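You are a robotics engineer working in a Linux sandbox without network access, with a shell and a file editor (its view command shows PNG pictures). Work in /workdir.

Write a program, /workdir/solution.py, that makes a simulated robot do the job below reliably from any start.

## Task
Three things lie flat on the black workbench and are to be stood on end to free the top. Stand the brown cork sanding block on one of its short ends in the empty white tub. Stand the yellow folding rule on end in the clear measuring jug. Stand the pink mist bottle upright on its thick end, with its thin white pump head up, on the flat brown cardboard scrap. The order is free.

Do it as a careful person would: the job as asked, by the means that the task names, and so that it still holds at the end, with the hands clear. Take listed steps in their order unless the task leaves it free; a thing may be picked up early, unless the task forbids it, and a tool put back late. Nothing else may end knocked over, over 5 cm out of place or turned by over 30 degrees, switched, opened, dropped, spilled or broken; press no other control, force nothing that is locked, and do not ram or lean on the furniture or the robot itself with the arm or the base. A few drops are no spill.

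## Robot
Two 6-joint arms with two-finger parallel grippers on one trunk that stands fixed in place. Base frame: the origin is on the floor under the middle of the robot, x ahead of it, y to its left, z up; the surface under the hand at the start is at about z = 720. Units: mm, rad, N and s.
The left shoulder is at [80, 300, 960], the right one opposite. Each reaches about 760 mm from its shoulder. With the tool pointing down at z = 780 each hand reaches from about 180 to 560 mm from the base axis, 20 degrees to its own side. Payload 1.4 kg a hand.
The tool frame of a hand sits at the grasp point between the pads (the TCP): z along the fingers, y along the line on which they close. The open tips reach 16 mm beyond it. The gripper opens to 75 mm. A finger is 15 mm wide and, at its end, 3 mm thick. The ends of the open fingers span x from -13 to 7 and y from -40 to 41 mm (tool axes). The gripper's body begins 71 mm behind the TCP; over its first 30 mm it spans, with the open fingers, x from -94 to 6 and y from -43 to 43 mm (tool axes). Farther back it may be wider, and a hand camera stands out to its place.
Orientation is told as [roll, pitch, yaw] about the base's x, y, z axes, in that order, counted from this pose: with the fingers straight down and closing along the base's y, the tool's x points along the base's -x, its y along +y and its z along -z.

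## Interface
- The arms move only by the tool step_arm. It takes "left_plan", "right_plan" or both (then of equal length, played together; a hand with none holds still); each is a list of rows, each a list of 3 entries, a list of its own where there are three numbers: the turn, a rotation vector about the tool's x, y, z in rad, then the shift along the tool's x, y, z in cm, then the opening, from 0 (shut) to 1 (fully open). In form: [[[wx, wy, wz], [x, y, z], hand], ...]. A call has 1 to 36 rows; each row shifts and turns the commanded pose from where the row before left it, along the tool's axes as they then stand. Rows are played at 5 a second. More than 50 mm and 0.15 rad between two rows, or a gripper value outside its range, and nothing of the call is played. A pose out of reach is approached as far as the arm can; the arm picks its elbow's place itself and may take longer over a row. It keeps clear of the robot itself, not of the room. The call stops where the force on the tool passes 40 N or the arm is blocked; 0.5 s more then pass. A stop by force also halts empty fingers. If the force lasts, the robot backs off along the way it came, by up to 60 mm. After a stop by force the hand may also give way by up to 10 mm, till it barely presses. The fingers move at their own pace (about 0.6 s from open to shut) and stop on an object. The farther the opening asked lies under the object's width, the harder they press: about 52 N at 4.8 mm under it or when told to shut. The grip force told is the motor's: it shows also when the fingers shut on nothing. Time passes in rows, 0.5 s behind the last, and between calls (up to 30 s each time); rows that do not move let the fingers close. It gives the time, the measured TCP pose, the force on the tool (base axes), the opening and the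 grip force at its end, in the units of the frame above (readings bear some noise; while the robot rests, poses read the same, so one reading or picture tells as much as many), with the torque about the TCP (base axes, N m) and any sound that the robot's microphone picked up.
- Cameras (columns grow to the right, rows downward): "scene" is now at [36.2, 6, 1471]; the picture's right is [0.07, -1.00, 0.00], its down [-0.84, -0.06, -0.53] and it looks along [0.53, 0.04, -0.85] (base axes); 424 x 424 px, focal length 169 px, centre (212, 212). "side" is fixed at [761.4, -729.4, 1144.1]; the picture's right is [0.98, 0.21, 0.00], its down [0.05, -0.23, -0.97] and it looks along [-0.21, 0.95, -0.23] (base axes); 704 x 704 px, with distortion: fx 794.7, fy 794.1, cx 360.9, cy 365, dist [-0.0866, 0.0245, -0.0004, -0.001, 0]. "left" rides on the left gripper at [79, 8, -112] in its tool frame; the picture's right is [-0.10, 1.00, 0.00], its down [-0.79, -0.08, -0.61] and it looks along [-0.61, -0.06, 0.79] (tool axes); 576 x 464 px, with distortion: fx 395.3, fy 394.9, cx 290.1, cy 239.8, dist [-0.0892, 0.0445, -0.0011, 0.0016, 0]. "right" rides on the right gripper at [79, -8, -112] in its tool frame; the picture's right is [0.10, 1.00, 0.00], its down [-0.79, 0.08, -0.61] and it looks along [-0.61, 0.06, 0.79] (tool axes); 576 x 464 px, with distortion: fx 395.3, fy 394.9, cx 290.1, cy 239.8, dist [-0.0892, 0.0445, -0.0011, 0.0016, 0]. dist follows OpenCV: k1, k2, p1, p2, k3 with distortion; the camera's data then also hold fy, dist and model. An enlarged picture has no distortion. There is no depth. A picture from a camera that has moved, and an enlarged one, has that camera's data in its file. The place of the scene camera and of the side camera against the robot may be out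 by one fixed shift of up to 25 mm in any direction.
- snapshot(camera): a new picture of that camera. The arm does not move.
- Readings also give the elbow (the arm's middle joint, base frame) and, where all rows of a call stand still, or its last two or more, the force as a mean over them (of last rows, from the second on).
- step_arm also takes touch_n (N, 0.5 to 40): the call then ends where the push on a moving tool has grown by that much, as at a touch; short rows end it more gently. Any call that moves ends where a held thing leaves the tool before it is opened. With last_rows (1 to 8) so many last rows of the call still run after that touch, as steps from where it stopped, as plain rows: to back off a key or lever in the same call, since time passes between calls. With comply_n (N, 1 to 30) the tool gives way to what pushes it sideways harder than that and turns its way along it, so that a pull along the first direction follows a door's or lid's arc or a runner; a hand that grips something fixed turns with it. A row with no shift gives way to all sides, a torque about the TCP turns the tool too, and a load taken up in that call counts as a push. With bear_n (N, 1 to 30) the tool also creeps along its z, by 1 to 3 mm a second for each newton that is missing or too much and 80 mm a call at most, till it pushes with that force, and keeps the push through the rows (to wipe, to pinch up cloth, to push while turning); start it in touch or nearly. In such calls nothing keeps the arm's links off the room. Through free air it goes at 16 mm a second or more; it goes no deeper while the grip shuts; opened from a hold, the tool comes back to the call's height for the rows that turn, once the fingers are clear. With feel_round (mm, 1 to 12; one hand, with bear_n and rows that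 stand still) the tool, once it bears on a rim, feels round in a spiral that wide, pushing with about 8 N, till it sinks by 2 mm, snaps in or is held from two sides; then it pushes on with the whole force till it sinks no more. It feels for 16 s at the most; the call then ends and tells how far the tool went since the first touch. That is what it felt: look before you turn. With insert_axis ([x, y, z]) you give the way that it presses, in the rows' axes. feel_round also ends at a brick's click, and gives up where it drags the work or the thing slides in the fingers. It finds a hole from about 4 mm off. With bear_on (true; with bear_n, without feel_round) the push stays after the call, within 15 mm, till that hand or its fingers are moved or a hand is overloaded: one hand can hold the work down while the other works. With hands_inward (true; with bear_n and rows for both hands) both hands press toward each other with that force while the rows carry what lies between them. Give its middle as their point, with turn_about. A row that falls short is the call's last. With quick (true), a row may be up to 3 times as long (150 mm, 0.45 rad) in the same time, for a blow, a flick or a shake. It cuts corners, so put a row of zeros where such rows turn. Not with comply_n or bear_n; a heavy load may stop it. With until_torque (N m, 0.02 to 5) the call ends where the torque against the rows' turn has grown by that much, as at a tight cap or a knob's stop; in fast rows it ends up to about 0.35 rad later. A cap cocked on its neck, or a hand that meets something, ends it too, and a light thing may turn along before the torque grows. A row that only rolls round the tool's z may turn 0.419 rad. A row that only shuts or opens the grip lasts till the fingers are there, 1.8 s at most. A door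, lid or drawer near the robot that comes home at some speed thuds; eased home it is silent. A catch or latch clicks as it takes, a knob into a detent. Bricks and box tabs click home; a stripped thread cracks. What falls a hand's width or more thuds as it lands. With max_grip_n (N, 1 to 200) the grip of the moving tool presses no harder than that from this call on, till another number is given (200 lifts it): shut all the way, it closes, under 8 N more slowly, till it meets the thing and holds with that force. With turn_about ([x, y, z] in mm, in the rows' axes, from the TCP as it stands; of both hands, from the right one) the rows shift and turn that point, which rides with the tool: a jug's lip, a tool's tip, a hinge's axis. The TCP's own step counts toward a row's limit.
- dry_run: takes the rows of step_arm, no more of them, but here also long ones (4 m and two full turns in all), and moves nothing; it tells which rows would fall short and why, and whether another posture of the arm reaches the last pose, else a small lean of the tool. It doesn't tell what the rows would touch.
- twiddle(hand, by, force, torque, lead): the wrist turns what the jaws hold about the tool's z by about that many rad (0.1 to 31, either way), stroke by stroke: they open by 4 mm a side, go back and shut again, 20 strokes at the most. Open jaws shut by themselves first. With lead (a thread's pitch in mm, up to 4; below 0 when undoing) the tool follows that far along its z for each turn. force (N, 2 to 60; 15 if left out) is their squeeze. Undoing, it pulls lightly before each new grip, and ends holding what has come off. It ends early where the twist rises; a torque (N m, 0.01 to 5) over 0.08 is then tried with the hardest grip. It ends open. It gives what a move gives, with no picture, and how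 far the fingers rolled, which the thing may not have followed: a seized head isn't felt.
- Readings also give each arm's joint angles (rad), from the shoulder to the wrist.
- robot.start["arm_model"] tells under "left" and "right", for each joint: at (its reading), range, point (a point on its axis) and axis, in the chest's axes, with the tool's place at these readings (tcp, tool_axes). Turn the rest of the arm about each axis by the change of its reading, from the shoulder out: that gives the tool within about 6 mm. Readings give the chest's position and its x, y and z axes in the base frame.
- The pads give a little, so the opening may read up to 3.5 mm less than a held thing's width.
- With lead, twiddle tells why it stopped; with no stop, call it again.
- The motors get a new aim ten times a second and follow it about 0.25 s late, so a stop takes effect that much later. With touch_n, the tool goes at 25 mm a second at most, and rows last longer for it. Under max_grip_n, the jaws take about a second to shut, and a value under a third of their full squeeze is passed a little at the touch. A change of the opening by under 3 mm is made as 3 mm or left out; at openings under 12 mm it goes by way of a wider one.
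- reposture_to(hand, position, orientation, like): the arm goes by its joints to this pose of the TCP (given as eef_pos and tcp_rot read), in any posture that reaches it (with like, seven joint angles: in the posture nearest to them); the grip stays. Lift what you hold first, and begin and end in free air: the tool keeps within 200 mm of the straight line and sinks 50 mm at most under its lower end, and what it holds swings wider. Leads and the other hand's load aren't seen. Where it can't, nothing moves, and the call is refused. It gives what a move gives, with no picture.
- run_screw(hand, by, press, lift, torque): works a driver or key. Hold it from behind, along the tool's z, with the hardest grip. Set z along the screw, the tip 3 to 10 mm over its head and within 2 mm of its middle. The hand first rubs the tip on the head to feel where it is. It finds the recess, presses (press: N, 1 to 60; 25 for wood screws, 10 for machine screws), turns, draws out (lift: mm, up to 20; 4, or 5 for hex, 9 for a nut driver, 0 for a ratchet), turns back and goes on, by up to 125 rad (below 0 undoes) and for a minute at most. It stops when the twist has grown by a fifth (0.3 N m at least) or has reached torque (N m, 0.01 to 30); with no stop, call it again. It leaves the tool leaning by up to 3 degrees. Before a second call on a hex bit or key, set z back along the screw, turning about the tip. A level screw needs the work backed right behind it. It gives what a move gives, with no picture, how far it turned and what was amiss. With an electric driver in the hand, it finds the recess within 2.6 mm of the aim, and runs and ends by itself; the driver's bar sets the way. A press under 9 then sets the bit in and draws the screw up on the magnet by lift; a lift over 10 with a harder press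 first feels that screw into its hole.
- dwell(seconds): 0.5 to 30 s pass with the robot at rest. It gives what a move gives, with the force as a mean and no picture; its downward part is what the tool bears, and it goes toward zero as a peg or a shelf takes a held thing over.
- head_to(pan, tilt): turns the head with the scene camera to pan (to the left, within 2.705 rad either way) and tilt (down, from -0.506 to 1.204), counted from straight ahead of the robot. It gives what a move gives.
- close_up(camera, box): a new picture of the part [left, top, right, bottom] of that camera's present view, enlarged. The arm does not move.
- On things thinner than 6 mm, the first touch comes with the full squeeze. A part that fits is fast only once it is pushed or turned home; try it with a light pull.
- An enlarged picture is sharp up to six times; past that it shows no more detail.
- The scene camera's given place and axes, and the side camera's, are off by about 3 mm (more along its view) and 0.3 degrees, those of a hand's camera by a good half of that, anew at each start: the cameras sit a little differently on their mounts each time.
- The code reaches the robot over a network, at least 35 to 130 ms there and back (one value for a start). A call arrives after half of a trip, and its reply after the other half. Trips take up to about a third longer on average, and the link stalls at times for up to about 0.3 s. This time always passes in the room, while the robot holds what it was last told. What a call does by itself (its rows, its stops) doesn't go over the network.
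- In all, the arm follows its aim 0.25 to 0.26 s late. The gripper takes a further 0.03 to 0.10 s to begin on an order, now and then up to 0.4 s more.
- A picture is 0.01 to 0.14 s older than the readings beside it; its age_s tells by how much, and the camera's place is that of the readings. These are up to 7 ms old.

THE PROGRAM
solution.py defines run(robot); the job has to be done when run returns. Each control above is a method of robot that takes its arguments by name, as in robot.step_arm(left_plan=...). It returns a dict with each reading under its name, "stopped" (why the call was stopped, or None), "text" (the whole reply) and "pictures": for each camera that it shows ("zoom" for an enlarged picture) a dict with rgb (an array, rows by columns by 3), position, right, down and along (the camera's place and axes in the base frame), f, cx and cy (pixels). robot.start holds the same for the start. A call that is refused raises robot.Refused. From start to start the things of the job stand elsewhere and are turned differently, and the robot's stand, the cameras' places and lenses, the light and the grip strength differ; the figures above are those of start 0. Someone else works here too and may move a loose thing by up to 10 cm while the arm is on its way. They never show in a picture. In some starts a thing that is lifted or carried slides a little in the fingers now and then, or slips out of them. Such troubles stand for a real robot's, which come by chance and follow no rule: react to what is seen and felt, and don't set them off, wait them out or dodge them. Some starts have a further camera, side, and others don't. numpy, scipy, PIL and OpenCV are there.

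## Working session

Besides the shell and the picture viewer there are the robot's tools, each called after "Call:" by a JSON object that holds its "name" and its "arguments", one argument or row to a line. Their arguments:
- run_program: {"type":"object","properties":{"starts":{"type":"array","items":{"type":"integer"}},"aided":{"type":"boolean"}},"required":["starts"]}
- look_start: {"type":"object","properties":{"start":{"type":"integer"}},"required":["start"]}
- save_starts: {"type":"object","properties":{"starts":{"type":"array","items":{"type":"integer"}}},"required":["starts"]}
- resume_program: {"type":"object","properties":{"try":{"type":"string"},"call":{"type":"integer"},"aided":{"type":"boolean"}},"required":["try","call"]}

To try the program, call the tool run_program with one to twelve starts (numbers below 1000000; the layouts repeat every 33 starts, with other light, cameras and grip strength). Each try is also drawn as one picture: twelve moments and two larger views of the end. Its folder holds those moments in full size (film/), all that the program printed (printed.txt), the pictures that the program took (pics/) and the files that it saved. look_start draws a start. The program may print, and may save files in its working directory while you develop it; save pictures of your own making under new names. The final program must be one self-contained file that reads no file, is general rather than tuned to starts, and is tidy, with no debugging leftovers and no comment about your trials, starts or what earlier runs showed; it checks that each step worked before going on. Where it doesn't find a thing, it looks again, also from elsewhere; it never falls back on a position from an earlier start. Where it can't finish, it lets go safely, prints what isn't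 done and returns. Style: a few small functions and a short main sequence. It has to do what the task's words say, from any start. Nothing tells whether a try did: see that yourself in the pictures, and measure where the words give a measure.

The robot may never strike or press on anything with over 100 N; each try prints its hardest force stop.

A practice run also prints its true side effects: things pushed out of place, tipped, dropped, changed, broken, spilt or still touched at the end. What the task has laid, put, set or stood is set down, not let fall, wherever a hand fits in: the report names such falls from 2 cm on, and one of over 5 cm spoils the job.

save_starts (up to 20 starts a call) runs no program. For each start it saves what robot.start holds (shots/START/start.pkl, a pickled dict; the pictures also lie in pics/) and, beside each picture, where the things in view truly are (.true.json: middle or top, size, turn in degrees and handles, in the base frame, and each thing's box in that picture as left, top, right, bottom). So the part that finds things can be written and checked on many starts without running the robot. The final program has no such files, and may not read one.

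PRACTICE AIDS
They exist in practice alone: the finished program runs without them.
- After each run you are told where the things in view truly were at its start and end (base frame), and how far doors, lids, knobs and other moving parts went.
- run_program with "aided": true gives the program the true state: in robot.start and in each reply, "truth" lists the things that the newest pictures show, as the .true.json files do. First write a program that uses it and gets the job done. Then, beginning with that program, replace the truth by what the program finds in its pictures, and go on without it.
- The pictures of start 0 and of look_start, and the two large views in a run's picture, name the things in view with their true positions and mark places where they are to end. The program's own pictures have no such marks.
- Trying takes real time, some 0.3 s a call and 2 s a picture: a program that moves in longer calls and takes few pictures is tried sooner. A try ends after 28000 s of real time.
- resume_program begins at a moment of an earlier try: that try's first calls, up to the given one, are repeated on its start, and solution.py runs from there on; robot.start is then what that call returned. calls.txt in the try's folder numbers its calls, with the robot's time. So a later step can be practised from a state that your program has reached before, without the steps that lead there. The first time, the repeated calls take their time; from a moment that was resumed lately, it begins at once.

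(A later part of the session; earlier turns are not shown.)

Call:
{"name": "run_program", "arguments": {
  "starts": [1003,146,150],
  "aided": true
}}

```text
start 1003: the program ran to its end; ended at 13 s after 8 calls; force stops 0; side effects: none; picture: runs/024_start1003/film.png
truly, at the start (base frame, mm): sanding block middle [607.0, 35.0, 735.0], turned 27.0 degrees; small tub middle [769.0, -64.0, 770.0], turned 124.0 degrees; folding rule middle [655.0, 375.0, 737.0], turned -110.0 degrees; measuring jug middle [793.0, 154.0, 792.0], turned 167.0 degrees; mist bottle middle [450.0, -4.0, 737.0], turned 0.0 degrees; cardboard scrap middle [487.0, 159.0, 722.0], turned -176.0 degrees; lid middle [545.0, -390.0, 768.0], turned -90.0 degrees; waxing sponge middle [550.0, -290.0, 735.0]; body butter jar middle [545.0, -390.0, 745.0], turned -90.0 degrees; lid middle [545.0, -500.0, 864.0], turned -90.0 degrees; tin of wax middle [555.0, -180.0, 740.0], turned -90.0 degrees; hair spray can middle [545.0, -500.0, 797.0], turned -90.0 degrees; mist button middle [450.0, -86.0, 737.0], slid to -0.0 (shut 0.0, open 5.0); comb middle [635.0, -290.0, 722.0], turned -85.0 degrees; pump head middle [450.0, -18.0, 737.0], turned 0.0 degrees; spray cleaner trigger middle [725.0, -200.0, 900.0], turned to -0.0 degrees (shut 0.0, open 20.0)
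truly, at the end (base frame, mm): sanding block middle [607.0, 35.0, 735.0], turned 27.0 degrees; small tub middle [769.0, -64.0, 770.0], turned 124.0 degrees; folding rule middle [655.0, 375.0, 737.0], turned -110.0 degrees; measuring jug middle [793.0, 154.0, 792.0], turned 167.0 degrees; mist bottle middle [450.0, -4.0, 737.0], turned 0.0 degrees; cardboard scrap middle [487.0, 159.0, 722.0], turned -176.0 degrees; lid middle [545.0, -500.0, 864.0], turned -90.0 degrees; hair spray can middle [545.0, -500.0, 797.0], turned -90.0 degrees; lid middle [545.0, -390.0, 768.0], turned -90.0 degrees; body butter jar middle [545.0, -390.0, 745.0], turned -90.0 degrees; lid middle [635.0, -515.0, 794.0], turned -90.0 degrees; waxing sponge middle [550.0, -290.0, 735.0]
truly, parts that move: mist button slides from 0 (shut) to 5 (open) mm: -0 at the start, -0 to -0 on the way, -0 at the end; spray cleaner trigger turns from 0 (shut) to 20 (open) degrees: -0 at the start, -0 to -0 on the way, -0 at the end
Traceback (most recent call last):
  File "solution.py", line 1378, in run
    try: _run(Spy(robot))
         ~~~~^^^^^^^^^^^^
  File "solution.py", line 1291, in run
    get_ready(cell)
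    ~~~~~~~~~^^^^^^
  File "solution.py", line 1259, in get_ready
    take_stock(cell, thorough=True)
    ~~~~~~~~~~^^^^^^^^^^^^^^^^^^^^^
  File "solution.py", line 1248, in take_stock
    survey(cell)
    ~~~~~~^^^^^^
  File "solution.py", line 1030, in survey
    views = cell.bench_views()
  File "solution.py", line 971, in bench_views
    return [self.view('scene', [(x, y, z) for x, z in ((240, BENCH), (880, BENCH + 160)) for y in strip])
            ~~~~~~~~~^^^^^^^^^^^^^^^^^^^^^^^^^^^^^^^^^^^^^^^^^^^^^^^^^^^^^^^^^^^^^^^^^^^^^^^^^^^^^^^^^^^^
  File "solution.py", line 1312, in g
    r = f(*a, **k)
  File "solution.py", line 955, in view
    overview = View(camera, self.overview, 1, {}, {})
  File "solution.py", line 277, in __init__
    balanced = np.minimum(picture['rgb'] * gains, 255 * min(gains))  # overexposed white stays white
                                                        ~~~^^^^^^^
TypeError: 'int' object is not iterable

start 146: the program ran to its end; ended at 13 s after 8 calls; force stops 0; side effects: none; picture: runs/024_start146/film.png
truly, at the start (base frame, mm): sanding block middle [500.0, 16.0, 735.0], turned 92.0 degrees; small tub middle [651.0, -41.0, 770.0], turned -90.0 degrees; folding rule middle [568.0, 414.0, 737.0], turned -140.0 degrees; measuring jug middle [735.0, 123.0, 792.0], turned 174.0 degrees; mist bottle middle [400.0, -4.0, 737.0], turned 0.0 degrees; cardboard scrap middle [432.0, 175.0, 722.0], turned 106.0 degrees; lid middle [495.0, -390.0, 768.0], turned -90.0 degrees; waxing sponge middle [500.0, -290.0, 735.0]; body butter jar middle [495.0, -390.0, 745.0], turned -90.0 degrees; tin of wax middle [505.0, -180.0, 740.0], turned -90.0 degrees; lid middle [495.0, -500.0, 864.0], turned -90.0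 degrees; hair spray can middle [495.0, -500.0, 797.0], turned -90.0 degrees; comb middle [585.0, -290.0, 722.0], turned -85.0 degrees; mist button middle [400.0, -86.0, 737.0], slid to -0.0 (shut 0.0, open 5.0); pump head middle [400.0, -18.0, 737.0], turned 0.0 degrees; spray cleaner trigger middle [675.0, -200.0, 900.0], turned to -0.0 degrees (shut 0.0, open 20.0)
truly, at the end (base frame, mm): sanding block middle [500.0, 16.0, 735.0], turned 92.0 degrees; small tub middle [651.0, -41.0, 770.0], turned -90.0 degrees; folding rule middle [568.0, 414.0, 737.0], turned -140.0 degrees; measuring jug middle [735.0, 123.0, 792.0], turned 174.0 degrees; mist bottle middle [400.0, -4.0, 737.0], turned 0.0 degrees; cardboard scrap middle [432.0, 175.0, 722.0], turned 106.0 degrees; lid middle [495.0, -500.0, 864.0], turned -90.0 degrees; hair spray can middle [495.0, -500.0, 797.0], turned -90.0 degrees; lid middle [495.0, -390.0, 768.0], turned -90.0 degrees; body butter jar middle [495.0, -390.0, 745.0], turned -90.0 degrees; lid middle [585.0, -515.0, 794.0], turned -90.0 degrees; waxing sponge middle [500.0, -290.0, 735.0]; oil dropper bottle middle [585.0, -515.0, 760.0], turned -90.0 degrees
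truly, parts that move: mist button slides from 0 (shut) to 5 (open) mm: -0 at the start, -0 to -0 on the way, -0 at the end; spray cleaner trigger turns from 0 (shut) to 20 (open) degrees: -0 at the start, -0 to -0 on the way, -0 at the end
Traceback (most recent call last):
  File "solution.py", line 1378, in run
    try: _run(Spy(robot))
         ~~~~^^^^^^^^^^^^
  File "solution.py", line 1291, in run
    get_ready(cell)
    ~~~~~~~~~^^^^^^
  File "solution.py", line 1259, in get_ready
    take_stock(cell, thorough=True)
    ~~~~~~~~~~^^^^^^^^^^^^^^^^^^^^^
  File "solution.py", line 1248, in take_stock
    survey(cell)
    ~~~~~~^^^^^^
  File "solution.py", line 1030, in survey
    views = cell.bench_views()
  File "solution.py", line 971, in bench_views
    return [self.view('scene', [(x, y, z) for x, z in ((240, BENCH), (880, BENCH + 160)) for y in strip])
            ~~~~~~~~~^^^^^^^^^^^^^^^^^^^^^^^^^^^^^^^^^^^^^^^^^^^^^^^^^^^^^^^^^^^^^^^^^^^^^^^^^^^^^^^^^^^^
  File "solution.py", line 1312, in g
    r = f(*a, **k)
  File "solution.py", line 955, in view
    overview = View(camera, self.overview, 1, {}, {})
  File "solution.py", line 277, in __init__
    balanced = np.minimum(picture['rgb'] * gains, 255 * min(gains))  # overexposed white stays white
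                                                        ~~~^^^^^^^
TypeError: 'int' object is not iterable

start 150: the program ran to its end; ended at 14 s after 8 calls; force stops 0; side effects: none; picture: runs/024_start150/film.png
truly, at the start (base frame, mm): sanding block middle [569.0, -152.0, 735.0], turned -167.0 degrees; small tub middle [742.0, -147.0, 770.0], turned 46.0 degrees; folding rule middle [677.0, 326.0, 737.0], turned 112.0 degrees; measuring jug middle [669.0, 47.0, 792.0], turned -170.0 degrees; mist bottle middle [400.0, -104.0, 737.0], turned 0.0 degrees; cardboard scrap middle [431.0, 82.0, 722.0], turned -52.0 degrees; tin of wax middle [505.0, -280.0, 740.0], turned -90.0 degrees; mist button middle [400.0, -186.0, 737.0], slid to -0.0 (shut 0.0, open 5.0); waxing sponge middle [500.0, -390.0, 735.0]; pump head middle [400.0, -118.0, 737.0], turned 0.0 degrees; lid middle [495.0, -490.0, 768.0], turned -90.0 degrees; body butter jar middle [495.0, -490.0, 745.0], turned -90.0 degrees; comb middle [585.0, -390.0, 722.0], turned -85.0 degrees; spray cleaner trigger middle [675.0, -300.0, 900.0], turned to -0.0 degrees (shut 0.0, open 20.0); spray cleaner middle [680.0, -330.0, 832.0], turned -80.0 degrees; hair spray can middle [495.0, -600.0, 797.0], turned -90.0 degrees
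truly, at the end (base frame, mm): sanding block middle [569.0, -152.0, 735.0], turned -167.0 degrees; small tub middle [742.0, -147.0, 770.0], turned 46.0 degrees; folding rule middle [677.0, 326.0, 737.0], turned 112.0 degrees; measuring jug middle [669.0, 47.0, 792.0], turned -170.0 degrees; mist bottle middle [400.0, -104.0, 737.0], turned 0.0 degrees; cardboard scrap middle [431.0, 82.0, 722.0], turned -52.0 degrees; lid middle [495.0, -600.0, 864.0], turned -90.0 degrees; lid middle [495.0, -490.0, 768.0], turned -90.0 degrees; hair spray can middle [495.0, -600.0, 797.0], turned -90.0 degrees; body butter jar middle [495.0, -490.0, 745.0], turned -90.0 degrees; waxing sponge middle [500.0, -390.0, 735.0]; small scrubbing brush middle [495.0, 693.0, 737.0], turned 2.0 degrees; lid middle [585.0, -615.0, 794.0], turned -90.0 degrees; tin of wax middle [505.0, -280.0, 740.0], turned -90.0 degrees; oil dropper bottle middle [585.0, -615.0, 760.0], turned -90.0 degrees; pump head middle [400.0, -118.0, 737.0], turned 0.0 degrees
truly, parts that move: mist button slides from 0 (shut) to 5 (open) mm: -0 at the start, -0 to -0 on the way, -0 at the end; spray cleaner trigger turns from 0 (shut) to 20 (open) degrees: -0 at the start, -0 to -0 on the way, -0 at the end
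Traceback (most recent call last):
  File "solution.py", line 1378, in run
    try: _run(Spy(robot))
         ~~~~^^^^^^^^^^^^
  File "solution.py", line 1291, in run
    get_ready(cell)
    ~~~~~~~~~^^^^^^
  File "solution.py", line 1259, in get_ready
    take_stock(cell, thorough=True)
    ~~~~~~~~~~^^^^^^^^^^^^^^^^^^^^^
  File "solution.py", line 1248, in take_stock
    survey(cell)
    ~~~~~~^^^^^^
  File "solution.py", line 1030, in survey
    views = cell.bench_views()
  File "solution.py", line 971, in bench_views
    return [self.view('scene', [(x, y, z) for x, z in ((240, BENCH), (880, BENCH + 160)) for y in strip])
            ~~~~~~~~~^^^^^^^^^^^^^^^^^^^^^^^^^^^^^^^^^^^^^^^^^^^^^^^^^^^^^^^^^^^^^^^^^^^^^^^^^^^^^^^^^^^^
  File "solution.py", line 1312, in g
    r = f(*a, **k)
  File "solution.py", line 955, in view
    overview = View(camera, self.overview, 1, {}, {})
  File "solution.py", line 277, in __init__
    balanced = np.minimum(picture['rgb'] * gains, 255 * min(gains))  # overexposed white stays white
                                                        ~~~^^^^^^^
TypeError: 'int' object is not iterable
```

```bash
cd /workdir && ls && cat build.sh && grep -n "overview" src/*.py && wc -l src/*.py && cat inject2.py
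```

```text
an.py
ba.py
ba_005_start23.pkl
ba_005_start4.pkl
base.py
build.sh
debug.py
ds.py
dv.py
e1.py
e2.py
ed.py
err.pkl
err.py
ex0.txt
ex1.txt
fit0.py
fr.py
grip.py
inject.py
inject2.py
kin.py
layouts.png
lg.py
m.png
mw.py
old
p1.txt
p2.txt
pics
plot.py
probe_err.py
pv.py
reach.py
rp.py
runs
sag.pkl
shots
solution.py
src
standing.pkl
start0
t1.py
t_127.py
t_13.py
t_133.py
t_20.py
t_bot.py
t_c.py
t_cb.py
t_col.py
t_edge.py
t_err.py
t_err2.py
t_ex.py
t_expo.py
t_expo2.py
t_find.py
t_fing.py
t_fing2.py
t_fr.py
t_fr2.py
t_fr3.py
t_fr4.py
t_fr5.py
t_fric.py
t_hand.py
t_hov.py
t_jug.py
t_ld.py
t_load.py
t_load2.py
t_map.py
t_move.py
t_mv.py
t_plan.py
t_reg.py
t_sag.py
t_sag2.py
t_sag3.py
t_slip.py
t_st.py
t_st2.py
t_syn.py
tab.py
vv.py
#!/bin/bash
cd /workdir; cat src/*.py > solution.py
if [ "$1" != final ]; then
sed -i 's/^        if quality < GOOD_FIT or surprise > 30:/        self.quality, self.surprise = quality, surprise\n&/; s/^        values, corners = mean, thing.corners/        self.quality = self.surprise = 0\n&/' solution.py
cat debug.py >> solution.py; fi
python -c "import ast;ast.parse(open('solution.py').read())"; wc -l solution.py
src/e_cell.py:40:        self.robot, self.overview, self.gains = robot, robot.start['pictures']['scene'], {}
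src/e_cell.py:110:            overview = View(camera, self.overview, 1, {}, {})
src/e_cell.py:111:            pixels = overview.project(self.model.camera(overview), np.array(points, float))
src/e_cell.py:112:            half = np.clip(np.ptp(pixels, axis=0).max() / 2, 36, min(overview.shape) / 2)
src/e_cell.py:113:            middle = np.clip((pixels.min(0) + pixels.max(0)) / 2, half, np.array(overview.shape[::-1]) - half)
  153 src/a_geometry.py
  243 src/b_things.py
  234 src/c_belief.py
  213 src/d_room.py
  129 src/e_cell.py
  323 src/f_steps.py
 1295 total

# ---- fault injection
_track0 = Model.track
BLIND = {'rule': 6, 'block': 0}
def _trk(self, view, name, *a):
    if view.camera != 'scene' and not a and BLIND.get(name, 0) > 0:
        BLIND[name] -= 1; log('INJECT blind', name); return None
    return _track0(self, view, name, *a)
Model.track = _trk
_held0 = is_held
WRONG = {'bottle': 1}
def is_held(cell, hand, name):
    if WRONG.get(name): WRONG[name] -= 1; log('INJECT width'); return False
    return _held0(cell, hand, name)
```

```bash
cd /workdir && cat src/a_geometry.py src/b_things.py src/c_belief.py
```

```text
"""Stand the sanding block in the tub, the folding rule in the jug and the mist bottle on the cardboard.

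The things are found by fitting their outlines to pictures.  The same fits calibrate the scene camera and
the arms' joint offsets.  A planner picks an arm and a grasp that allow both the pick and the quarter
turn; where there is none, the thing is first laid down again at a handier place.
Lengths are mm, angles rad, poses 4 x 4 matrices in the base frame.
"""
import copy
from collections import namedtuple

import cv2
import numpy as np
from scipy.ndimage import distance_transform_edt, map_coordinates
from scipy.spatial.transform import Rotation

rad = np.radians
X, Y, Z = 0, 1, 2
BENCH = 720.0
JOBS = {'block': 'tub', 'rule': 'jug', 'bottle': 'cardboard'}
ROUNDS = 3  # how often the list of jobs is gone through


class Setback(Exception):
    """A step did not work out."""


def attempt(step, *arguments):
    """Run a step; tells whether it went through."""
    try:
        step(*arguments)
    except Setback as setback:
        print(f'{step.__name__}: {setback}')
        return False
    return True


# ---------------------------------------------------------------- poses

def shift(x=0.0, y=0.0, z=0.0):
    pose = np.zeros(np.broadcast(x, y, z).shape + (4, 4)) + np.eye(4)
    pose[..., X, 3], pose[..., Y, 3], pose[..., Z, 3] = x, y, z
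    return pose


def turn(axis, angle):
    pose = np.zeros(np.shape(angle) + (4, 4)) + np.eye(4)
    i, j = (axis + 1) % 3, (axis + 2) % 3
    pose[..., i, i] = pose[..., j, j] = np.cos(angle)
    pose[..., j, i] = np.sin(angle)
    pose[..., i, j] = -pose[..., j, i]
    return pose


def nudge(six):
    """The pose with this shift and rotation vector."""
    pose = shift(*six[:3])
    pose[:3, :3] = cv2.Rodrigues(np.array(six[3:], float))[0]
    return pose


def difference(start, end):
    """Shift and rotation vector from one pose to another, in the axes of the first."""
    step = np.linalg.inv(start) @ end
    return np.r_[step[:3, 3], Rotation.from_matrix(step[:3, :3]).as_rotvec()]


def apply(pose, points):
    return points @ np.swapaxes(pose[..., :3, :3], -1, -2) + pose[..., None, :3, 3]


def heading(pose):
    return np.arctan2(pose[Y, X], pose[X, X])


def square(x, y, reach):
    return x - reach, x + reach, y - reach, y + reach


def product(*values):
    return [a.ravel() for a in np.meshgrid(*values, indexing='ij')]


# ---------------------------------------------------------------- the arms
# Joint values: base yaw, rise of the upper arm, elbow bend, wrist pitch, wrist yaw, roll.

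SIDE = {'left': 1, 'right': -1}
UPPER_ARM, FOREARM, WRIST = 264.0, 252.2, 74.0
TCP = np.array([44.0, 0.0, 166.3])
LOWEST, HIGHEST = rad([-100, -20, 9, -72, -80, -116]), rad([100, 130, 150, 100, 80, 116])
FRICTION = rad([0.16, 0.7, 0.3, 0.2, 0.24, 0.22])
FULL_OPENING = 75.0

# The robot as balls (x, y, z, radius); a finger's y counts from its pad.
FINGER = np.array([[3, 2, 13, 3], [-2, 2, 13, 3], [4, 3, 0, 4], [-9, 4, 0, 5], [6, 4, -18, 5], [-19, 7, -16, 7],
                   [10, 7, -40, 8], [-36, 10, -38, 10], [10, 9, -62, 10], [-60, 14, -58, 14], [-84, 18, -66, 16]])
PALM = np.array([[x, y, -86, 18] for x in (-10, -78) for y in (-27, 27)])
MOTOR = np.array([[-44, 0, z, 32] for z in (-115, -150, -185)])
HAND_CAMERA = np.array([[15, 0, -114, 10], [50, 0, -114, 12], [93, 0, -114, 22]])
KNUCKLE = np.array([[0, 0, 0, 40], [WRIST, 0, 62, 40]])
LINK = np.array([[x, 0, 15, 45] for x in (-10, 60, 130, 200)])


def carried(pose, balls):
    centres = apply(pose, balls[:, :3])
    return np.concatenate([centres, np.broadcast_to(balls[:, 3:], centres.shape[:-1] + (1,))], -1)


def finger_balls(opening):
    finger = FINGER + [0, opening / 2, 0, 0]
    return [finger, finger * [1, -1, 1, 1]]


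class Arm:
    """The kinematics of an arm whose joints stand at their readings plus an offset."""

    def __init__(self, hand, offset=0.0, drift=0.0):
        self.side, self.offset = SIDE[hand], offset
        self.shoulder = np.array([60.0, 300.0 * self.side, 960.0]) + drift

    def frames(self, joints):
        """Poses of upper arm, forearm, wrist and tool."""
        yaw, rise, bend, pitch, swing, roll = np.moveaxis(joints + self.offset, -1, 0)
        upper = shift(*self.shoulder) @ turn(Z, yaw) @ shift(20) @ turn(Y, -rise)
        fore = upper @ shift(UPPER_ARM) @ turn(Y, bend)
        wrist = fore @ shift(FOREARM) @ turn(Y, pitch)
        tool = wrist @ shift(WRIST) @ turn(Z, swing) @ turn(Y, np.pi / 2) @ turn(Z, roll) @ shift(*TCP)
        return upper, fore, wrist, tool

    def tool(self, joints):
        return self.frames(joints)[-1]

    def solve(self, pose):
        """Joint readings for a tool pose; the elbow comes out straight where it is out of reach."""
        centre = pose[..., :3, 3] - pose[..., :3, :3] @ TCP - self.shoulder
        yaw = np.arctan2(centre[..., Y], centre[..., X])
        local = turn(Z, -yaw) @ pose
        swing = np.arcsin(np.clip(local[..., Y, Z], -1, 1))
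        pitch = np.arctan2(-local[..., Z, Z], local[..., X, Z])
        roll = np.arctan2(local[..., Y, X], local[..., Y, Y])
        out = np.hypot(centre[..., X], centre[..., Y]) - 20 - WRIST * np.cos(pitch)
        up = centre[..., Z] + WRIST * np.sin(pitch)
        bend = np.arccos(np.clip((out ** 2 + up ** 2 - UPPER_ARM ** 2 - FOREARM ** 2) / (2 * UPPER_ARM * FOREARM), -1, 1))
        rise = np.arctan2(up, out) + np.arctan2(FOREARM * np.sin(bend), UPPER_ARM + FOREARM * np.cos(bend))
        return np.stack([yaw, rise, bend, pitch + rise - bend, swing, roll], -1) - self.offset

    def parts(self, joints, opening):
        """The balls of each part of the arm, the fingers first."""
        upper, fore, wrist, tool = self.frames(joints)
        on_tool = [*finger_balls(opening), PALM, MOTOR, HAND_CAMERA + [0, 5 * self.side, 0, 0]]
        links = [carried(wrist, KNUCKLE), carried(fore, LINK), carried(upper, LINK[2:])]
        return [carried(tool, part) for part in on_tool] + links


# ---------------------------------------------------------------- the things
# A box's x runs along its length (the bottle's toward its thick end); a vessel's x points to its handle.

BOXES = {'block': (110, 62, 30), 'rule': (235, 17, 34), 'bottle': (104, 34, 34), 'cardboard': (110, 70, 4)}
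CHAMFER = {'block': (1.5, 1.5, 1.5), 'rule': (4, 3, 0.1), 'bottle': (2, 2, 2), 'cardboard': (0.1, 0.1, 0.1)}
VESSELS = {'tub': (49.5, 55.0, 100.0), 'jug': (50.0, 59.5, 145.0)}  # radius at foot and rim, height
FLOOR = BENCH + 4  # the top of the cardboard and the vessels' bottoms
PUMP_HEAD = np.array([[-62, 0, 0, 12], [-82, 0, 0, 10]])
HANDLE = np.array([[72, 0, 58, 11], [90, 0, 52, 11], [92, 0, 25, 11], [92, 0, -2, 11], [90, 0, -24, 11]])
EXTRAS = {'bottle': PUMP_HEAD, 'jug': HANDLE}
NAMES = ('tub', 'block', 'rule', 'bottle', 'jug', 'cardboard')

# How far a thing's pose may be off: shifts and turns.
LYING = np.r_[12, 12, 0.3, rad([0.1, 0.1, 8])]
TUMBLED = np.r_[12, 12, 6, rad([8, 8, 8])]
STANDING = np.r_[15, 15, 1, rad([8, 8, 25])]
IN_HAND = np.r_[2, 0.5, 2, rad([0.7, 1.5, 0.7])]
ASKEW = np.r_[3, 2, 3, rad([5, 3, 3])]
SLIDING = np.r_[7, 0.5, 7, rad([0.7, 12, 0.7])]


class Thing:
    """Its pose is anchor @ nudge(correction) @ rest; while it is held, the tool takes the anchor's place."""

    def __init__(self, name, rolled=False):
        self.name, self.rolled = name, rolled
        self.anchor = self.rest = self.spread = self.holder = None
        if name in VESSELS:
            foot, rim, height = VESSELS[name]
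            self.size = np.array([2 * rim, 2 * rim, height])
            angle, top = product(rad(np.arange(0, 360, 10)), [0, 1])
            radius = np.where(top, rim, foot)
            self.corners = np.stack([radius * np.cos(angle), radius * np.sin(angle), (top - 0.5) * height], -1)
        else:
            order = [X, Z, Y] if rolled else [X, Y, Z]
            self.size, cut = np.array(BOXES[name], float)[order], np.array(CHAMFER[name])[order]
            signs = np.stack(product([-1, -0.6, 0.6, 1], [-1, 1], [-1, 1]), -1)
            self.corners = np.vstack([signs * (self.size / 2 - cut * (1 - keep)) for keep in np.eye(3)])

    def placed(self, anchor, rest, spread, holder=None):
        thing = copy.copy(self)
        thing.anchor, thing.rest, thing.spread, thing.holder = anchor, rest, spread, holder
        return thing

    def laid(self, x, y, yaw, spread=LYING):
        return self.placed(shift(x, y, BENCH), turn(Z, yaw) @ shift(z=self.size[Z] / 2), spread)

    def stood(self, pose):
        foot = self.foot(pose)
        return self.placed(shift(*foot[:2], FLOOR), shift(*-foot) @ pose, STANDING)

    def foot(self, pose):
        """The middle of the lower end."""
        return pose[:3, 3] - pose[:3, X] * np.sign(pose[Z, X]) * self.size[X] / 2

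    def sides(self):
        """The thing itself and, where that differs, the same on its other long side."""
        return [self, Thing(self.name, not self.rolled)] if self.name in ('block', 'rule') else [self]

    def hull(self, pose):
        """The corners as balls of no size."""
        return carried(pose, np.c_[self.corners, np.zeros(len(self.corners))])

    def balls(self):
        """Balls that fill a box-shaped thing."""
        radius = self.size.min() / 2
        spans = [np.linspace(radius - s / 2, s / 2 - radius, int(np.ceil(s / 35 + 0.7)) if s > 2 * radius else 1)
                 for s in self.size]
        corners = np.stack(product(*np.outer(self.size / 2 - 2, [-1, 1]), [2]), -1)
        return np.vstack([np.stack(product(*spans, [radius]), -1), corners, *EXTRAS.get(self.name, ())])

    def distance(self, points):
        """From points in the thing's own axes to its surface; a vessel is hollow."""
        if self.name in VESSELS:
            foot, rim, height = VESSELS[self.name]
            wall = foot + (rim - foot) * np.clip(points[..., Z] / height + 0.5, 0, 1) - 1
            gap = np.hypot(np.hypot(points[..., X], points[..., Y]) - wall, np.maximum(points[..., Z] - height / 2, 0)) - 1
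        else:
            beyond = np.abs(points) - self.size / 2
            gap = np.linalg.norm(np.maximum(beyond, 0), axis=-1) + np.minimum(beyond.max(-1), 0)
        for ball in EXTRAS.get(self.name, ()):
            gap = np.minimum(gap, np.linalg.norm(points - ball[:3], axis=-1) - ball[3])
        return gap


# ---------------------------------------------------------------- pictures

# For warmth, greenness and log brightness: a thing's range, and the weight that sets it off from the bench.
COLOURS = {'block': ((0.25, 0.85, 1), (-0.06, 0.08, -0.5), (3.95, 5.6, 0.12)),
           'rule': ((0.25, 1.1, 0.3), (0.13, 0.45, 0.7), (3.74, 5.6, 0.2)),
           'bottle': ((-0.2, 0.1, -0.3), (-0.3, -0.05, -2), (4.2, 5.6, 0.3)),
           'cardboard': ((0.07, 0.4, 0.6), (0.0, 0.09, 0.6), (2.83, 5.1, 0.45)),
           'tub': ((-0.15, 0.08, -0.2), (-0.03, 0.05, 0), (4.76, 5.63, 0.3)),
           'jug': ((-0.22, 0.05, -0.3), (-0.07, 0.06, 0.5), (3.95, 5.06, 0.45))}


def colour_gains(camera, rgb):
    """Channel gains that undo a camera's colour cast, judged from white things or, close by, from the bench."""
    pixels = rgb.reshape(-1, 3).astype(float)
    low, high, tone = (130, 245, [1, 1, 1]) if camera == 'scene' else (15, 90, [1.04, 0.98, 0.98])
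    pixels = pixels[(pixels.min(1) > low) & (pixels.max(1) < high) & (pixels.min(1) > 0.77 * pixels.max(1))]
    if len(pixels) < 500:
        return np.ones(3)
    return tone / np.median(pixels / pixels.mean(1, keepdims=True), axis=0)


def camera_pose(picture):
    pose = shift(*picture['position'])
    pose[:3, :3] = np.transpose([picture['right'], picture['down'], picture['along']])
    return pose


def sample(image, pixels):
    """Bilinear values of an image; NaN outside it."""
    return map_coordinates(image, np.moveaxis(pixels[..., ::-1] - 0.5, -1, 0), order=1, cval=np.nan)


class View:
    """One picture with its camera and the arms' readings."""

    def __init__(self, camera, picture, gains, joints, openings):
        self.camera, self.picture, self.joints, self.openings = camera, picture, joints, openings
        self.pose = camera_pose(picture)
        balanced = np.minimum(picture['rgb'] * gains, 255 * min(gains))  # overexposed white stays white
        self.rgb = cv2.GaussianBlur(balanced.astype(np.float32), (0, 0), 0.7)
        self.shape = self.rgb.shape[:2]
        r, g, b = np.moveaxis(cv2.GaussianBlur(self.rgb, (0, 0), 1.0), -1, 0)
        self.light = (r + g + b) / 3
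        scale = np.minimum(self.light + 15, 330 - 0.85 * self.light)  # colours pale in the highlights
        self.features = (r - b) / scale, (g - (r + b) / 2) / scale, np.log(self.light + 8)
        self.glare = np.clip((self.rgb / min(gains) - 235) / 12, 0, 1)  # how far each channel is overexposed

    def project(self, pose, points):
        """Pixels of points, seen with the camera at this pose; NaN behind it."""
        local = (points - pose[:3, 3]) @ pose[:3, :3]
        depth = np.where(local[..., Z] > 5, local[..., Z], np.nan)
        x, y = local[..., X] / depth, local[..., Y] / depth
        k1, k2, p1, p2, k3 = self.picture.get('dist', np.zeros(5))
        r2 = np.minimum(x * x + y * y, 1.5)
        gain = 1 + r2 * (k1 + r2 * (k2 + r2 * k3))
        x, y = x * gain + 2 * p1 * x * y + p2 * (r2 + 2 * x * x), y * gain + p1 * (r2 + 2 * y * y) + 2 * p2 * x * y
        return np.stack([self.picture['f'] * x + self.picture['cx'],
                         self.picture.get('fy', self.picture['f']) * y + self.picture['cy']], -1)

    def cover(self, pose, parts, margin):
        """Mask of the pixels that these convex groups of balls take up."""
        mask = np.zeros(self.shape, np.uint8)
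        ring = np.stack([np.cos(np.arange(8) * np.pi / 4), np.sin(np.arange(8) * np.pi / 4)], -1)
        for balls in parts:
            pixels, depth = self.project(pose, balls[:, :3]), (balls[:, :3] - pose[:3, 3]) @ pose[:3, Z]
            if np.isfinite(pixels).all():
                radii = (balls[:, 3] + margin) * self.picture['f'] / depth
                outline = (pixels[:, None] + radii[:, None, None] * ring).reshape(-1, 2)
                cv2.fillConvexPoly(mask, cv2.convexHull(np.clip(outline, -9999, 9999).astype(np.int32)), 1)
        return mask.astype(np.float32)

    def tint(self, name):
        """An image in which the thing stands out from what lies around it by 0.2 or more."""
        beyond = [weight * (feature - (high if weight > 0 else low))
                  for feature, (low, high, weight) in zip(self.features, COLOURS[name])]
        return sum(np.minimum(value, -3 * value) for value in beyond)

    def likeness(self, name):
        """How well each pixel's colour suits the thing, from 0 to 1."""
        false_green = self.glare[..., 0] * self.features[0] / 2  # of warm things whose red is overexposed
        suits = [np.clip(np.minimum(feature - low, high + excess - feature) / soft + 1, 0, 1)
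                 for feature, (low, high, _), excess, soft
< truncated lines 321-350 >
...ange ** 2 * (np.abs(steps[2:-2] - rough[:, None] + 0.5) <= 2.5)
    return np.where(drop.max(1) > 0.05, weight @ steps[2:-2] / (weight.sum(1) + 1e-9), np.nan)


def search(view, camera, hidden, thing, area, yaws=None, unseen=0.3):
    """The (score, x, y, yaw) at which a thing lying within the area best explains the picture.

    The score is the mean evidence for an edge along the outline, where a hidden part weighs `unseen`.
    """
    tint, like = view.tint(thing.name), view.likeness(thing.name)
    tint[hidden > 0] = like[hidden > 0] = np.nan
    length, width, height = thing.size
    x, y = product(np.arange(area[0], area[1], 5.0), np.arange(area[2], area[3], 5.0))
    axes = apply(shift(x, y, BENCH), np.array([[0, 0, 0.15 * height], [0, 0, 0.7 * height]]))
    promising = (sample(cv2.blur(np.nan_to_num(like, nan=0.5), (5, 5)), view.project(camera, axes)) > 0.4).any(1)
    places = shift(x, y, BENCH)[promising][::1 + promising.sum() // 6000]
    if thing.name in VESSELS:
        foot, rim, _ = VESSELS[thing.name]
        normals = turn(Z, rad(np.arange(0, 360, 12)))[:, :3, X]
        low, high, yaws = normals * foot, normals * rim, [0.0]
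    else:
        along, side = product(np.linspace(-0.42, 0.42, 2 + int(length / 30)), [-1, 1])
        across, end = product([-0.25, 0.25], [-1, 1])
        low = high = np.r_[np.c_[along, side / 2, 0 * side], np.c_[end / 2, across, 0 * end]] * thing.size
        normals = np.r_[np.c_[0 * side, side, 0 * side], np.c_[end, 0 * end, 0 * end]]
        yaws = np.linspace(0, np.pi, int(length / 5), endpoint=False) if yaws is None else yaws
    best = (0.0, 0.0, 0.0, 0.0)
    for yaw in yaws if len(places) else ():
        poses, outward = places @ turn(Z, yaw), apply(turn(Z, yaw), normals)
        facing = ((camera[:3, 3] - apply(poses, low)) * outward).sum(-1, keepdims=True) > 0
        edge = np.where(facing, apply(poses, low), apply(poses, high + [0, 0, height]))
        inner, outer = view.project(camera, edge - 5 * outward), view.project(camera, edge + 5 * outward)
        evidence = np.clip((sample(tint, inner) - sample(tint, outer)) / 0.2, 0, 1) * (0.3 + 0.7 * sample(like, inner))
        score = np.nansum(evidence, 1) / np.where(np.isfinite(evidence), 1, unseen).sum(1)
        best = max(best, (score.max(), *places[score.argmax(), :2, 3], yaw))
    return best


def find_slit(view, camera):
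    """Where across the tool the dark slit between the shut fingers shows, for a camera pose in the tool's axes."""
    across = np.arange(-6, 6, 0.1)
    points = np.stack(np.broadcast_arrays(8, across[:, None], np.arange(-46, -33)), -1)
    light = np.log(sample(view.light, view.project(camera, points)).mean(1) + 5)
    darkness = np.convolve(np.median(light) - light, np.ones(23) / 23, 'same')
    return across[darkness.argmax()] if darkness.max() > 0.3 else 0.0


# ---------------------------------------------------------------- estimation

SCENE_ERROR = np.r_[12, 12, 12, rad([0.3, 0.3, 0.3])]
JOINT_ERROR = rad([0.5, 0.45, 0.6, 2.2, 1.7, 2.8])
JOINT_PLAY = rad([0.15, 0.2, 0.25, 0.4, 0.25, 0.4])  # the part of the joints' error that changes with the posture
GOOD_FIT, SURE_FIT = 0.6, 0.7  # the share of an outline that has to lie on edges


class Belief:
    """One Gaussian over six numbers for each name."""

    def __init__(self, names):
        self.slots = {name: np.arange(6 * i, 6 * i + 6) for i, name in enumerate(names)}
        self.mean, self.cov = np.zeros(6 * len(names)), np.eye(6 * len(names))

    def __getitem__(self, name):
        return self.mean[self.slots[name]]

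    def forget(self, name, spread, keep=0.0):
        slot = self.slots[name]
        self.mean[slot] *= keep
        self.cov[slot] *= keep
        self.cov[:, slot] *= keep
        self.cov[slot, slot] += (1 - keep ** 2) * spread ** 2

    def prior(self, names):
        index = np.concatenate([self.slots[name] for name in names])
        return index, self.mean[index], self.cov[np.ix_(index, index)]

    def adopt(self, names, mean, cov):
        """Take over a better estimate for some names; the others follow as far as they are correlated."""
        index, old_mean, old_cov = self.prior(names)
        gain = np.linalg.solve(old_cov, self.cov[index]).T
        self.mean = self.mean + gain @ (mean - old_mean)
        cov = self.cov + gain @ (cov - old_cov) @ gain.T
        self.cov = (cov + cov.T) / 2


def refine(misses, start, mean, cov, noise, tolerance):
    """Robust least squares with a Gaussian prior; gives the estimate and its covariance."""
    information, probes = np.linalg.inv(cov), np.sqrt(np.diag(cov)) * 1e-3
    estimate = start
    for _ in range(2):
        miss = misses(estimate)
        slope = np.stack([(misses(estimate + step) - miss) / step.sum() for step in np.diag(probes)], 1)
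        slope, miss = np.nan_to_num(slope), np.nan_to_num(miss, nan=1e3)
        step = np.zeros_like(estimate)
        for _ in range(4):
            weighted = slope.T / (1 + ((miss + slope @ step) / tolerance) ** 2) / noise ** 2
            total = weighted @ slope + information
            step = -np.linalg.solve(total, weighted @ miss + information @ (estimate - mean))
        estimate = estimate + step
    return estimate, np.linalg.inv(total)


class Model:
    """What is known about the cameras, the arms and the things."""

    def __init__(self, joints):
        self.belief = Belief(['scene', *SIDE, *(hand + ' play' for hand in SIDE), *NAMES])
        self.belief.forget('scene', SCENE_ERROR)
        for hand in SIDE:
            self.belief.forget(hand, JOINT_ERROR)
            self.belief.forget(hand + ' play', JOINT_PLAY)
        self.home, self.joints = joints, dict(joints)
        self.things, self.mounts, self.clutter = {}, {}, np.full((2, 1, 1), np.inf)
        self.mistakes = []  # (thing, pose) that a hand has not found to be so
        self.vain_grasps = []  # tool poses that did not lead to a hold

    def arm(self, hand, state=None):
        """The true arm.  In the home posture the readings tell the TCP's place rightly, whatever the offsets."""
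        state, home = state or self.belief, self.home[hand]
        drift = (Arm(hand).tool(home) - Arm(hand, state[hand]).tool(home))[:3, 3]
        return Arm(hand, state[hand] + state[hand + ' play'], drift)

    def tool(self, hand, state=None):
        return self.arm(hand, state).tool(self.joints[hand])

    def camera(self, view, state=None):
        if view.camera == 'scene':
            return view.pose @ nudge((state or self.belief)['scene'])
        return self.arm(view.camera, state).tool(view.joints[view.camera]) @ self.mounts[view.camera]

    def pose(self, name, state=None):
        thing = self.things[name]
        anchor = self.tool(thing.holder, state) if thing.holder else thing.anchor
        return anchor @ nudge((state or self.belief)[name]) @ thing.rest

    def hold(self, name):
        """The pose of the tool in the axes of the thing that it holds."""
        return np.linalg.solve(self.pose(name), self.tool(self.things[name].holder))

    def height(self, name):
        """Of a thing's lowest point above the bench."""
        return apply(self.pose(name), self.things[name].corners)[:, Z].min() - BENCH

    def stands(self, name):
        return name in self.things and abs(self.pose(name)[Z, X]) > 0.7

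    def put(self, thing):
        self.things[thing.name] = thing
        self.belief.forget(thing.name, thing.spread)

    def refute(self, name):
        pose = self.pose(name)
        self.mistakes.append((self.things.pop(name), pose))

    def take_up(self, name, hand, width, spread):
        """Let a thing go along with a hand; unless it is wedged askew, the pads have squared it up."""
        in_hand = np.linalg.solve(self.tool(hand), self.pose(name))
        if width < self.things[name].size[Y] + 1:
            in_hand = nudge([0, 0, 0, *np.cross(in_hand[:3, Y] * np.sign(in_hand[Y, Y]), [0, 1, 0])]) @ in_hand
            in_hand[Y, 3] = 0
        self.put(self.things[name].placed(None, in_hand, spread, hand))

    def hidden(self, view, ignore=()):
        """Mask of the pixels that show the robot or a known thing."""
        parts = []
        for hand in SIDE:
            own = self.arm(hand).parts(view.joints[hand], view.openings[hand])
            parts += own[:4] if hand == view.camera else own
        for name, thing in self.things.items():
            if name not in ignore:
                parts.append(thing.hull(self.pose(name)))
                parts += [carried(self.pose(name), EXTRAS[name])] if name in EXTRAS else []
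        return view.cover(self.camera(view), parts, 5 if view.camera == 'scene' else 2)

    def fit(self, view, name, seen_at=None):
        """Fit a thing's outline to a picture: a good fit is learnt from and gives its quality, a bad one 0.

        Gives None where too little of the thing is in view.
        """
        thing, tint, eye = self.things[name], view.tint(name), self.camera(view)[:3, 3]
        far = {other: np.linalg.norm(self.pose(other)[:3, 3] - eye) for other in self.things}
        inside = self.stands(name) and not thing.holder
        hidden = self.hidden(view, [other for other in far if far[other] >= far[name] or inside and other == JOBS[name]])
        lowest = BENCH + 75 if inside and name == 'block' else 0
        hands = {view.camera, thing.holder} & set(SIDE)
        names = [name, *hands, *(hand + ' play' for hand in hands)] + ['scene'] * (view.camera == 'scene')
        _, mean, cov = self.belief.prior(names)
        mean, cov = np.r_[mean, 0], np.pad(cov, (0, 1)) + np.diag(np.r_[0 * mean, 0.5])  # last: the edges' bias

        def state(values):
            return dict(zip(names, values[:-1].reshape(-1, 6)))

        def pixels(values, points):
            return view.project(self.camera(view, state(values)), apply(self.pose(name, state(values)), points))

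        def misses(values):
            return ((pixels(values, points) - edges) * normals).sum(1) + values[-1]

        values, corners = mean, thing.corners[np.isfinite(pixels(mean, thing.corners)).all(1)]
        if seen_at is not None:
            wanted = view.project(self.camera(view), apply(seen_at, corners))
            values, _ = refine(lambda v: (pixels(v, corners) - wanted).ravel(), mean, mean, cov, 5, 100)
        for reach in (24, 14, 8, 5, 3)[0 if far[name] < 250 else 1:]:
            corners = corners[np.isfinite(pixels(values, corners)).all(1)]
            if len(corners) < 16:
                return None
            points, normals = outline_samples(corners, pixels(values, corners), 5)
            at = pixels(values, points)
            shown = (sample(hidden, at) == 0) & (sample(hidden, at + 4 * normals) == 0)
            shown &= apply(self.pose(name, state(values)), points)[:, Z] > lowest
            if shown.sum() < np.clip(len(points) / 5, 12, 40):
                return None
            found = find_edges(view, tint, at[shown], normals[shown], reach)
            good = np.isfinite(found)
            if good.sum() < 8:
                return 0
            points, normals = points[shown][good], normals[shown][good]
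            edges = at[shown][good] + found[good, None] * normals
            values, spread = refine(misses, values, mean, cov, np.sqrt(good.sum() / 15), reach / 3)
        quality = (np.abs(misses(values)) < (2.8 if far[name] < 250 else 1.8)).sum() / shown.sum()
        surprise = (values - mean) @ np.linalg.solve(cov, values - mean)
        if quality < GOOD_FIT or surprise > 30:
            return 0
        self.belief.adopt(names, values[:-1], spread[:-1, :-1])
        return quality - surprise / 100

    def choose(self, guesses):
        """Of several (merit, thing, views...), take over the best; gives its quality in its first view, or 0."""
        trials = []
        for merit, thing, *views in guesses:
            trial = copy.copy(self)
            trial.things, trial.belief = dict(self.things), copy.deepcopy(self.belief)
            trial.put(thing)
            if quality := trial.fit(views[0], thing.name):
                others = [trial.fit(view, thing.name) for view in views[1:]]
                merit += quality + sum(0.9 if other is None else max(other, 0.6) for other in others)
                trials.append((merit, quality, trial, views[0], thing))
        if not trials:
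            return 0
        _, quality, trial, view, thing = max(trials, key=lambda tried: tried[0])
        self.things, self.belief = trial.things, trial.belief
        if thing.name in EXTRAS and not (thing.holder or self.stands(thing.name)):
            self.face(view, thing.name)
        return quality

    def track(self, view, name, doubt=12):
        """Look for a thing where it should be and around there; tells 'seen', 'moved' or None."""
        thing, pose, close = self.things[name], self.pose(name), view.camera != 'scene'
        if self.stands(name):
            return 'seen' if self.fit(view, name) else None
        camera, hidden = self.camera(view), self.hidden(view, NAMES if close else [name])
        x, y, yaw = *pose[:2, 3], heading(pose)
        here = search(view, camera, hidden, thing, square(x, y, doubt), yaw + rad([-6, -3, 0, 3, 6]), 0.1)
        elsewhere = [(search(view, camera, hidden, shape, square(x, y, 130)), shape)
                     for shape in (thing.sides() if close else [thing])]
        if self.choose((score, shape.laid(*place), view) for (score, *place), shape in elsewhere
                       if score > max(0.72, here[0] + (0.1 if shape is thing else 0.2))):
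            return 'moved'
        seen_at = shift(*here[1:3], pose[Z, 3]) @ turn(Z, yaw if name in VESSELS else here[3])
        if here[0] > 0.4 and self.fit(view, name, seen_at) or self.fit(view, name):
            return 'seen'
        if here[0] > 0.7:
            self.choose([(0, thing.laid(*here[1:]), view)])
            return 'seen'
        return None

    def face(self, view, name):
        """Turn the bottle or the jug in the model so that its head or handle lies where the picture shows it."""
        thing, pose, camera = self.things[name], self.pose(name), self.camera(view)
        yaws = rad([0, 180] if name == 'bottle' else np.arange(0, 360, 4))
        light = np.log(cv2.GaussianBlur(view.rgb[..., 1], (0, 0), 1.2) + 15)
        spine = view.project(camera, apply(pose @ turn(Z, yaws), EXTRAS[name][:, :3]))
        width = 16 * view.picture['f'] / np.linalg.norm(pose[:3, 3] - camera[:3, 3])
        across = np.diff(spine, axis=1)[..., ::-1] * [1, -1]
        across *= width / np.linalg.norm(across, axis=-1, keepdims=True)
        line = np.linspace(spine[:, :-1], spine[:, 1:], 4)
        middle, left, right = (sample(light, line + side * across) for side in (0, 1, -1))
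        contrast = np.nan_to_num(middle - np.maximum(left, right))
        thing.rest = thing.rest @ turn(Z, yaws[np.clip(contrast, -0.2, 0.3).sum((0, 2)).argmax()])
```

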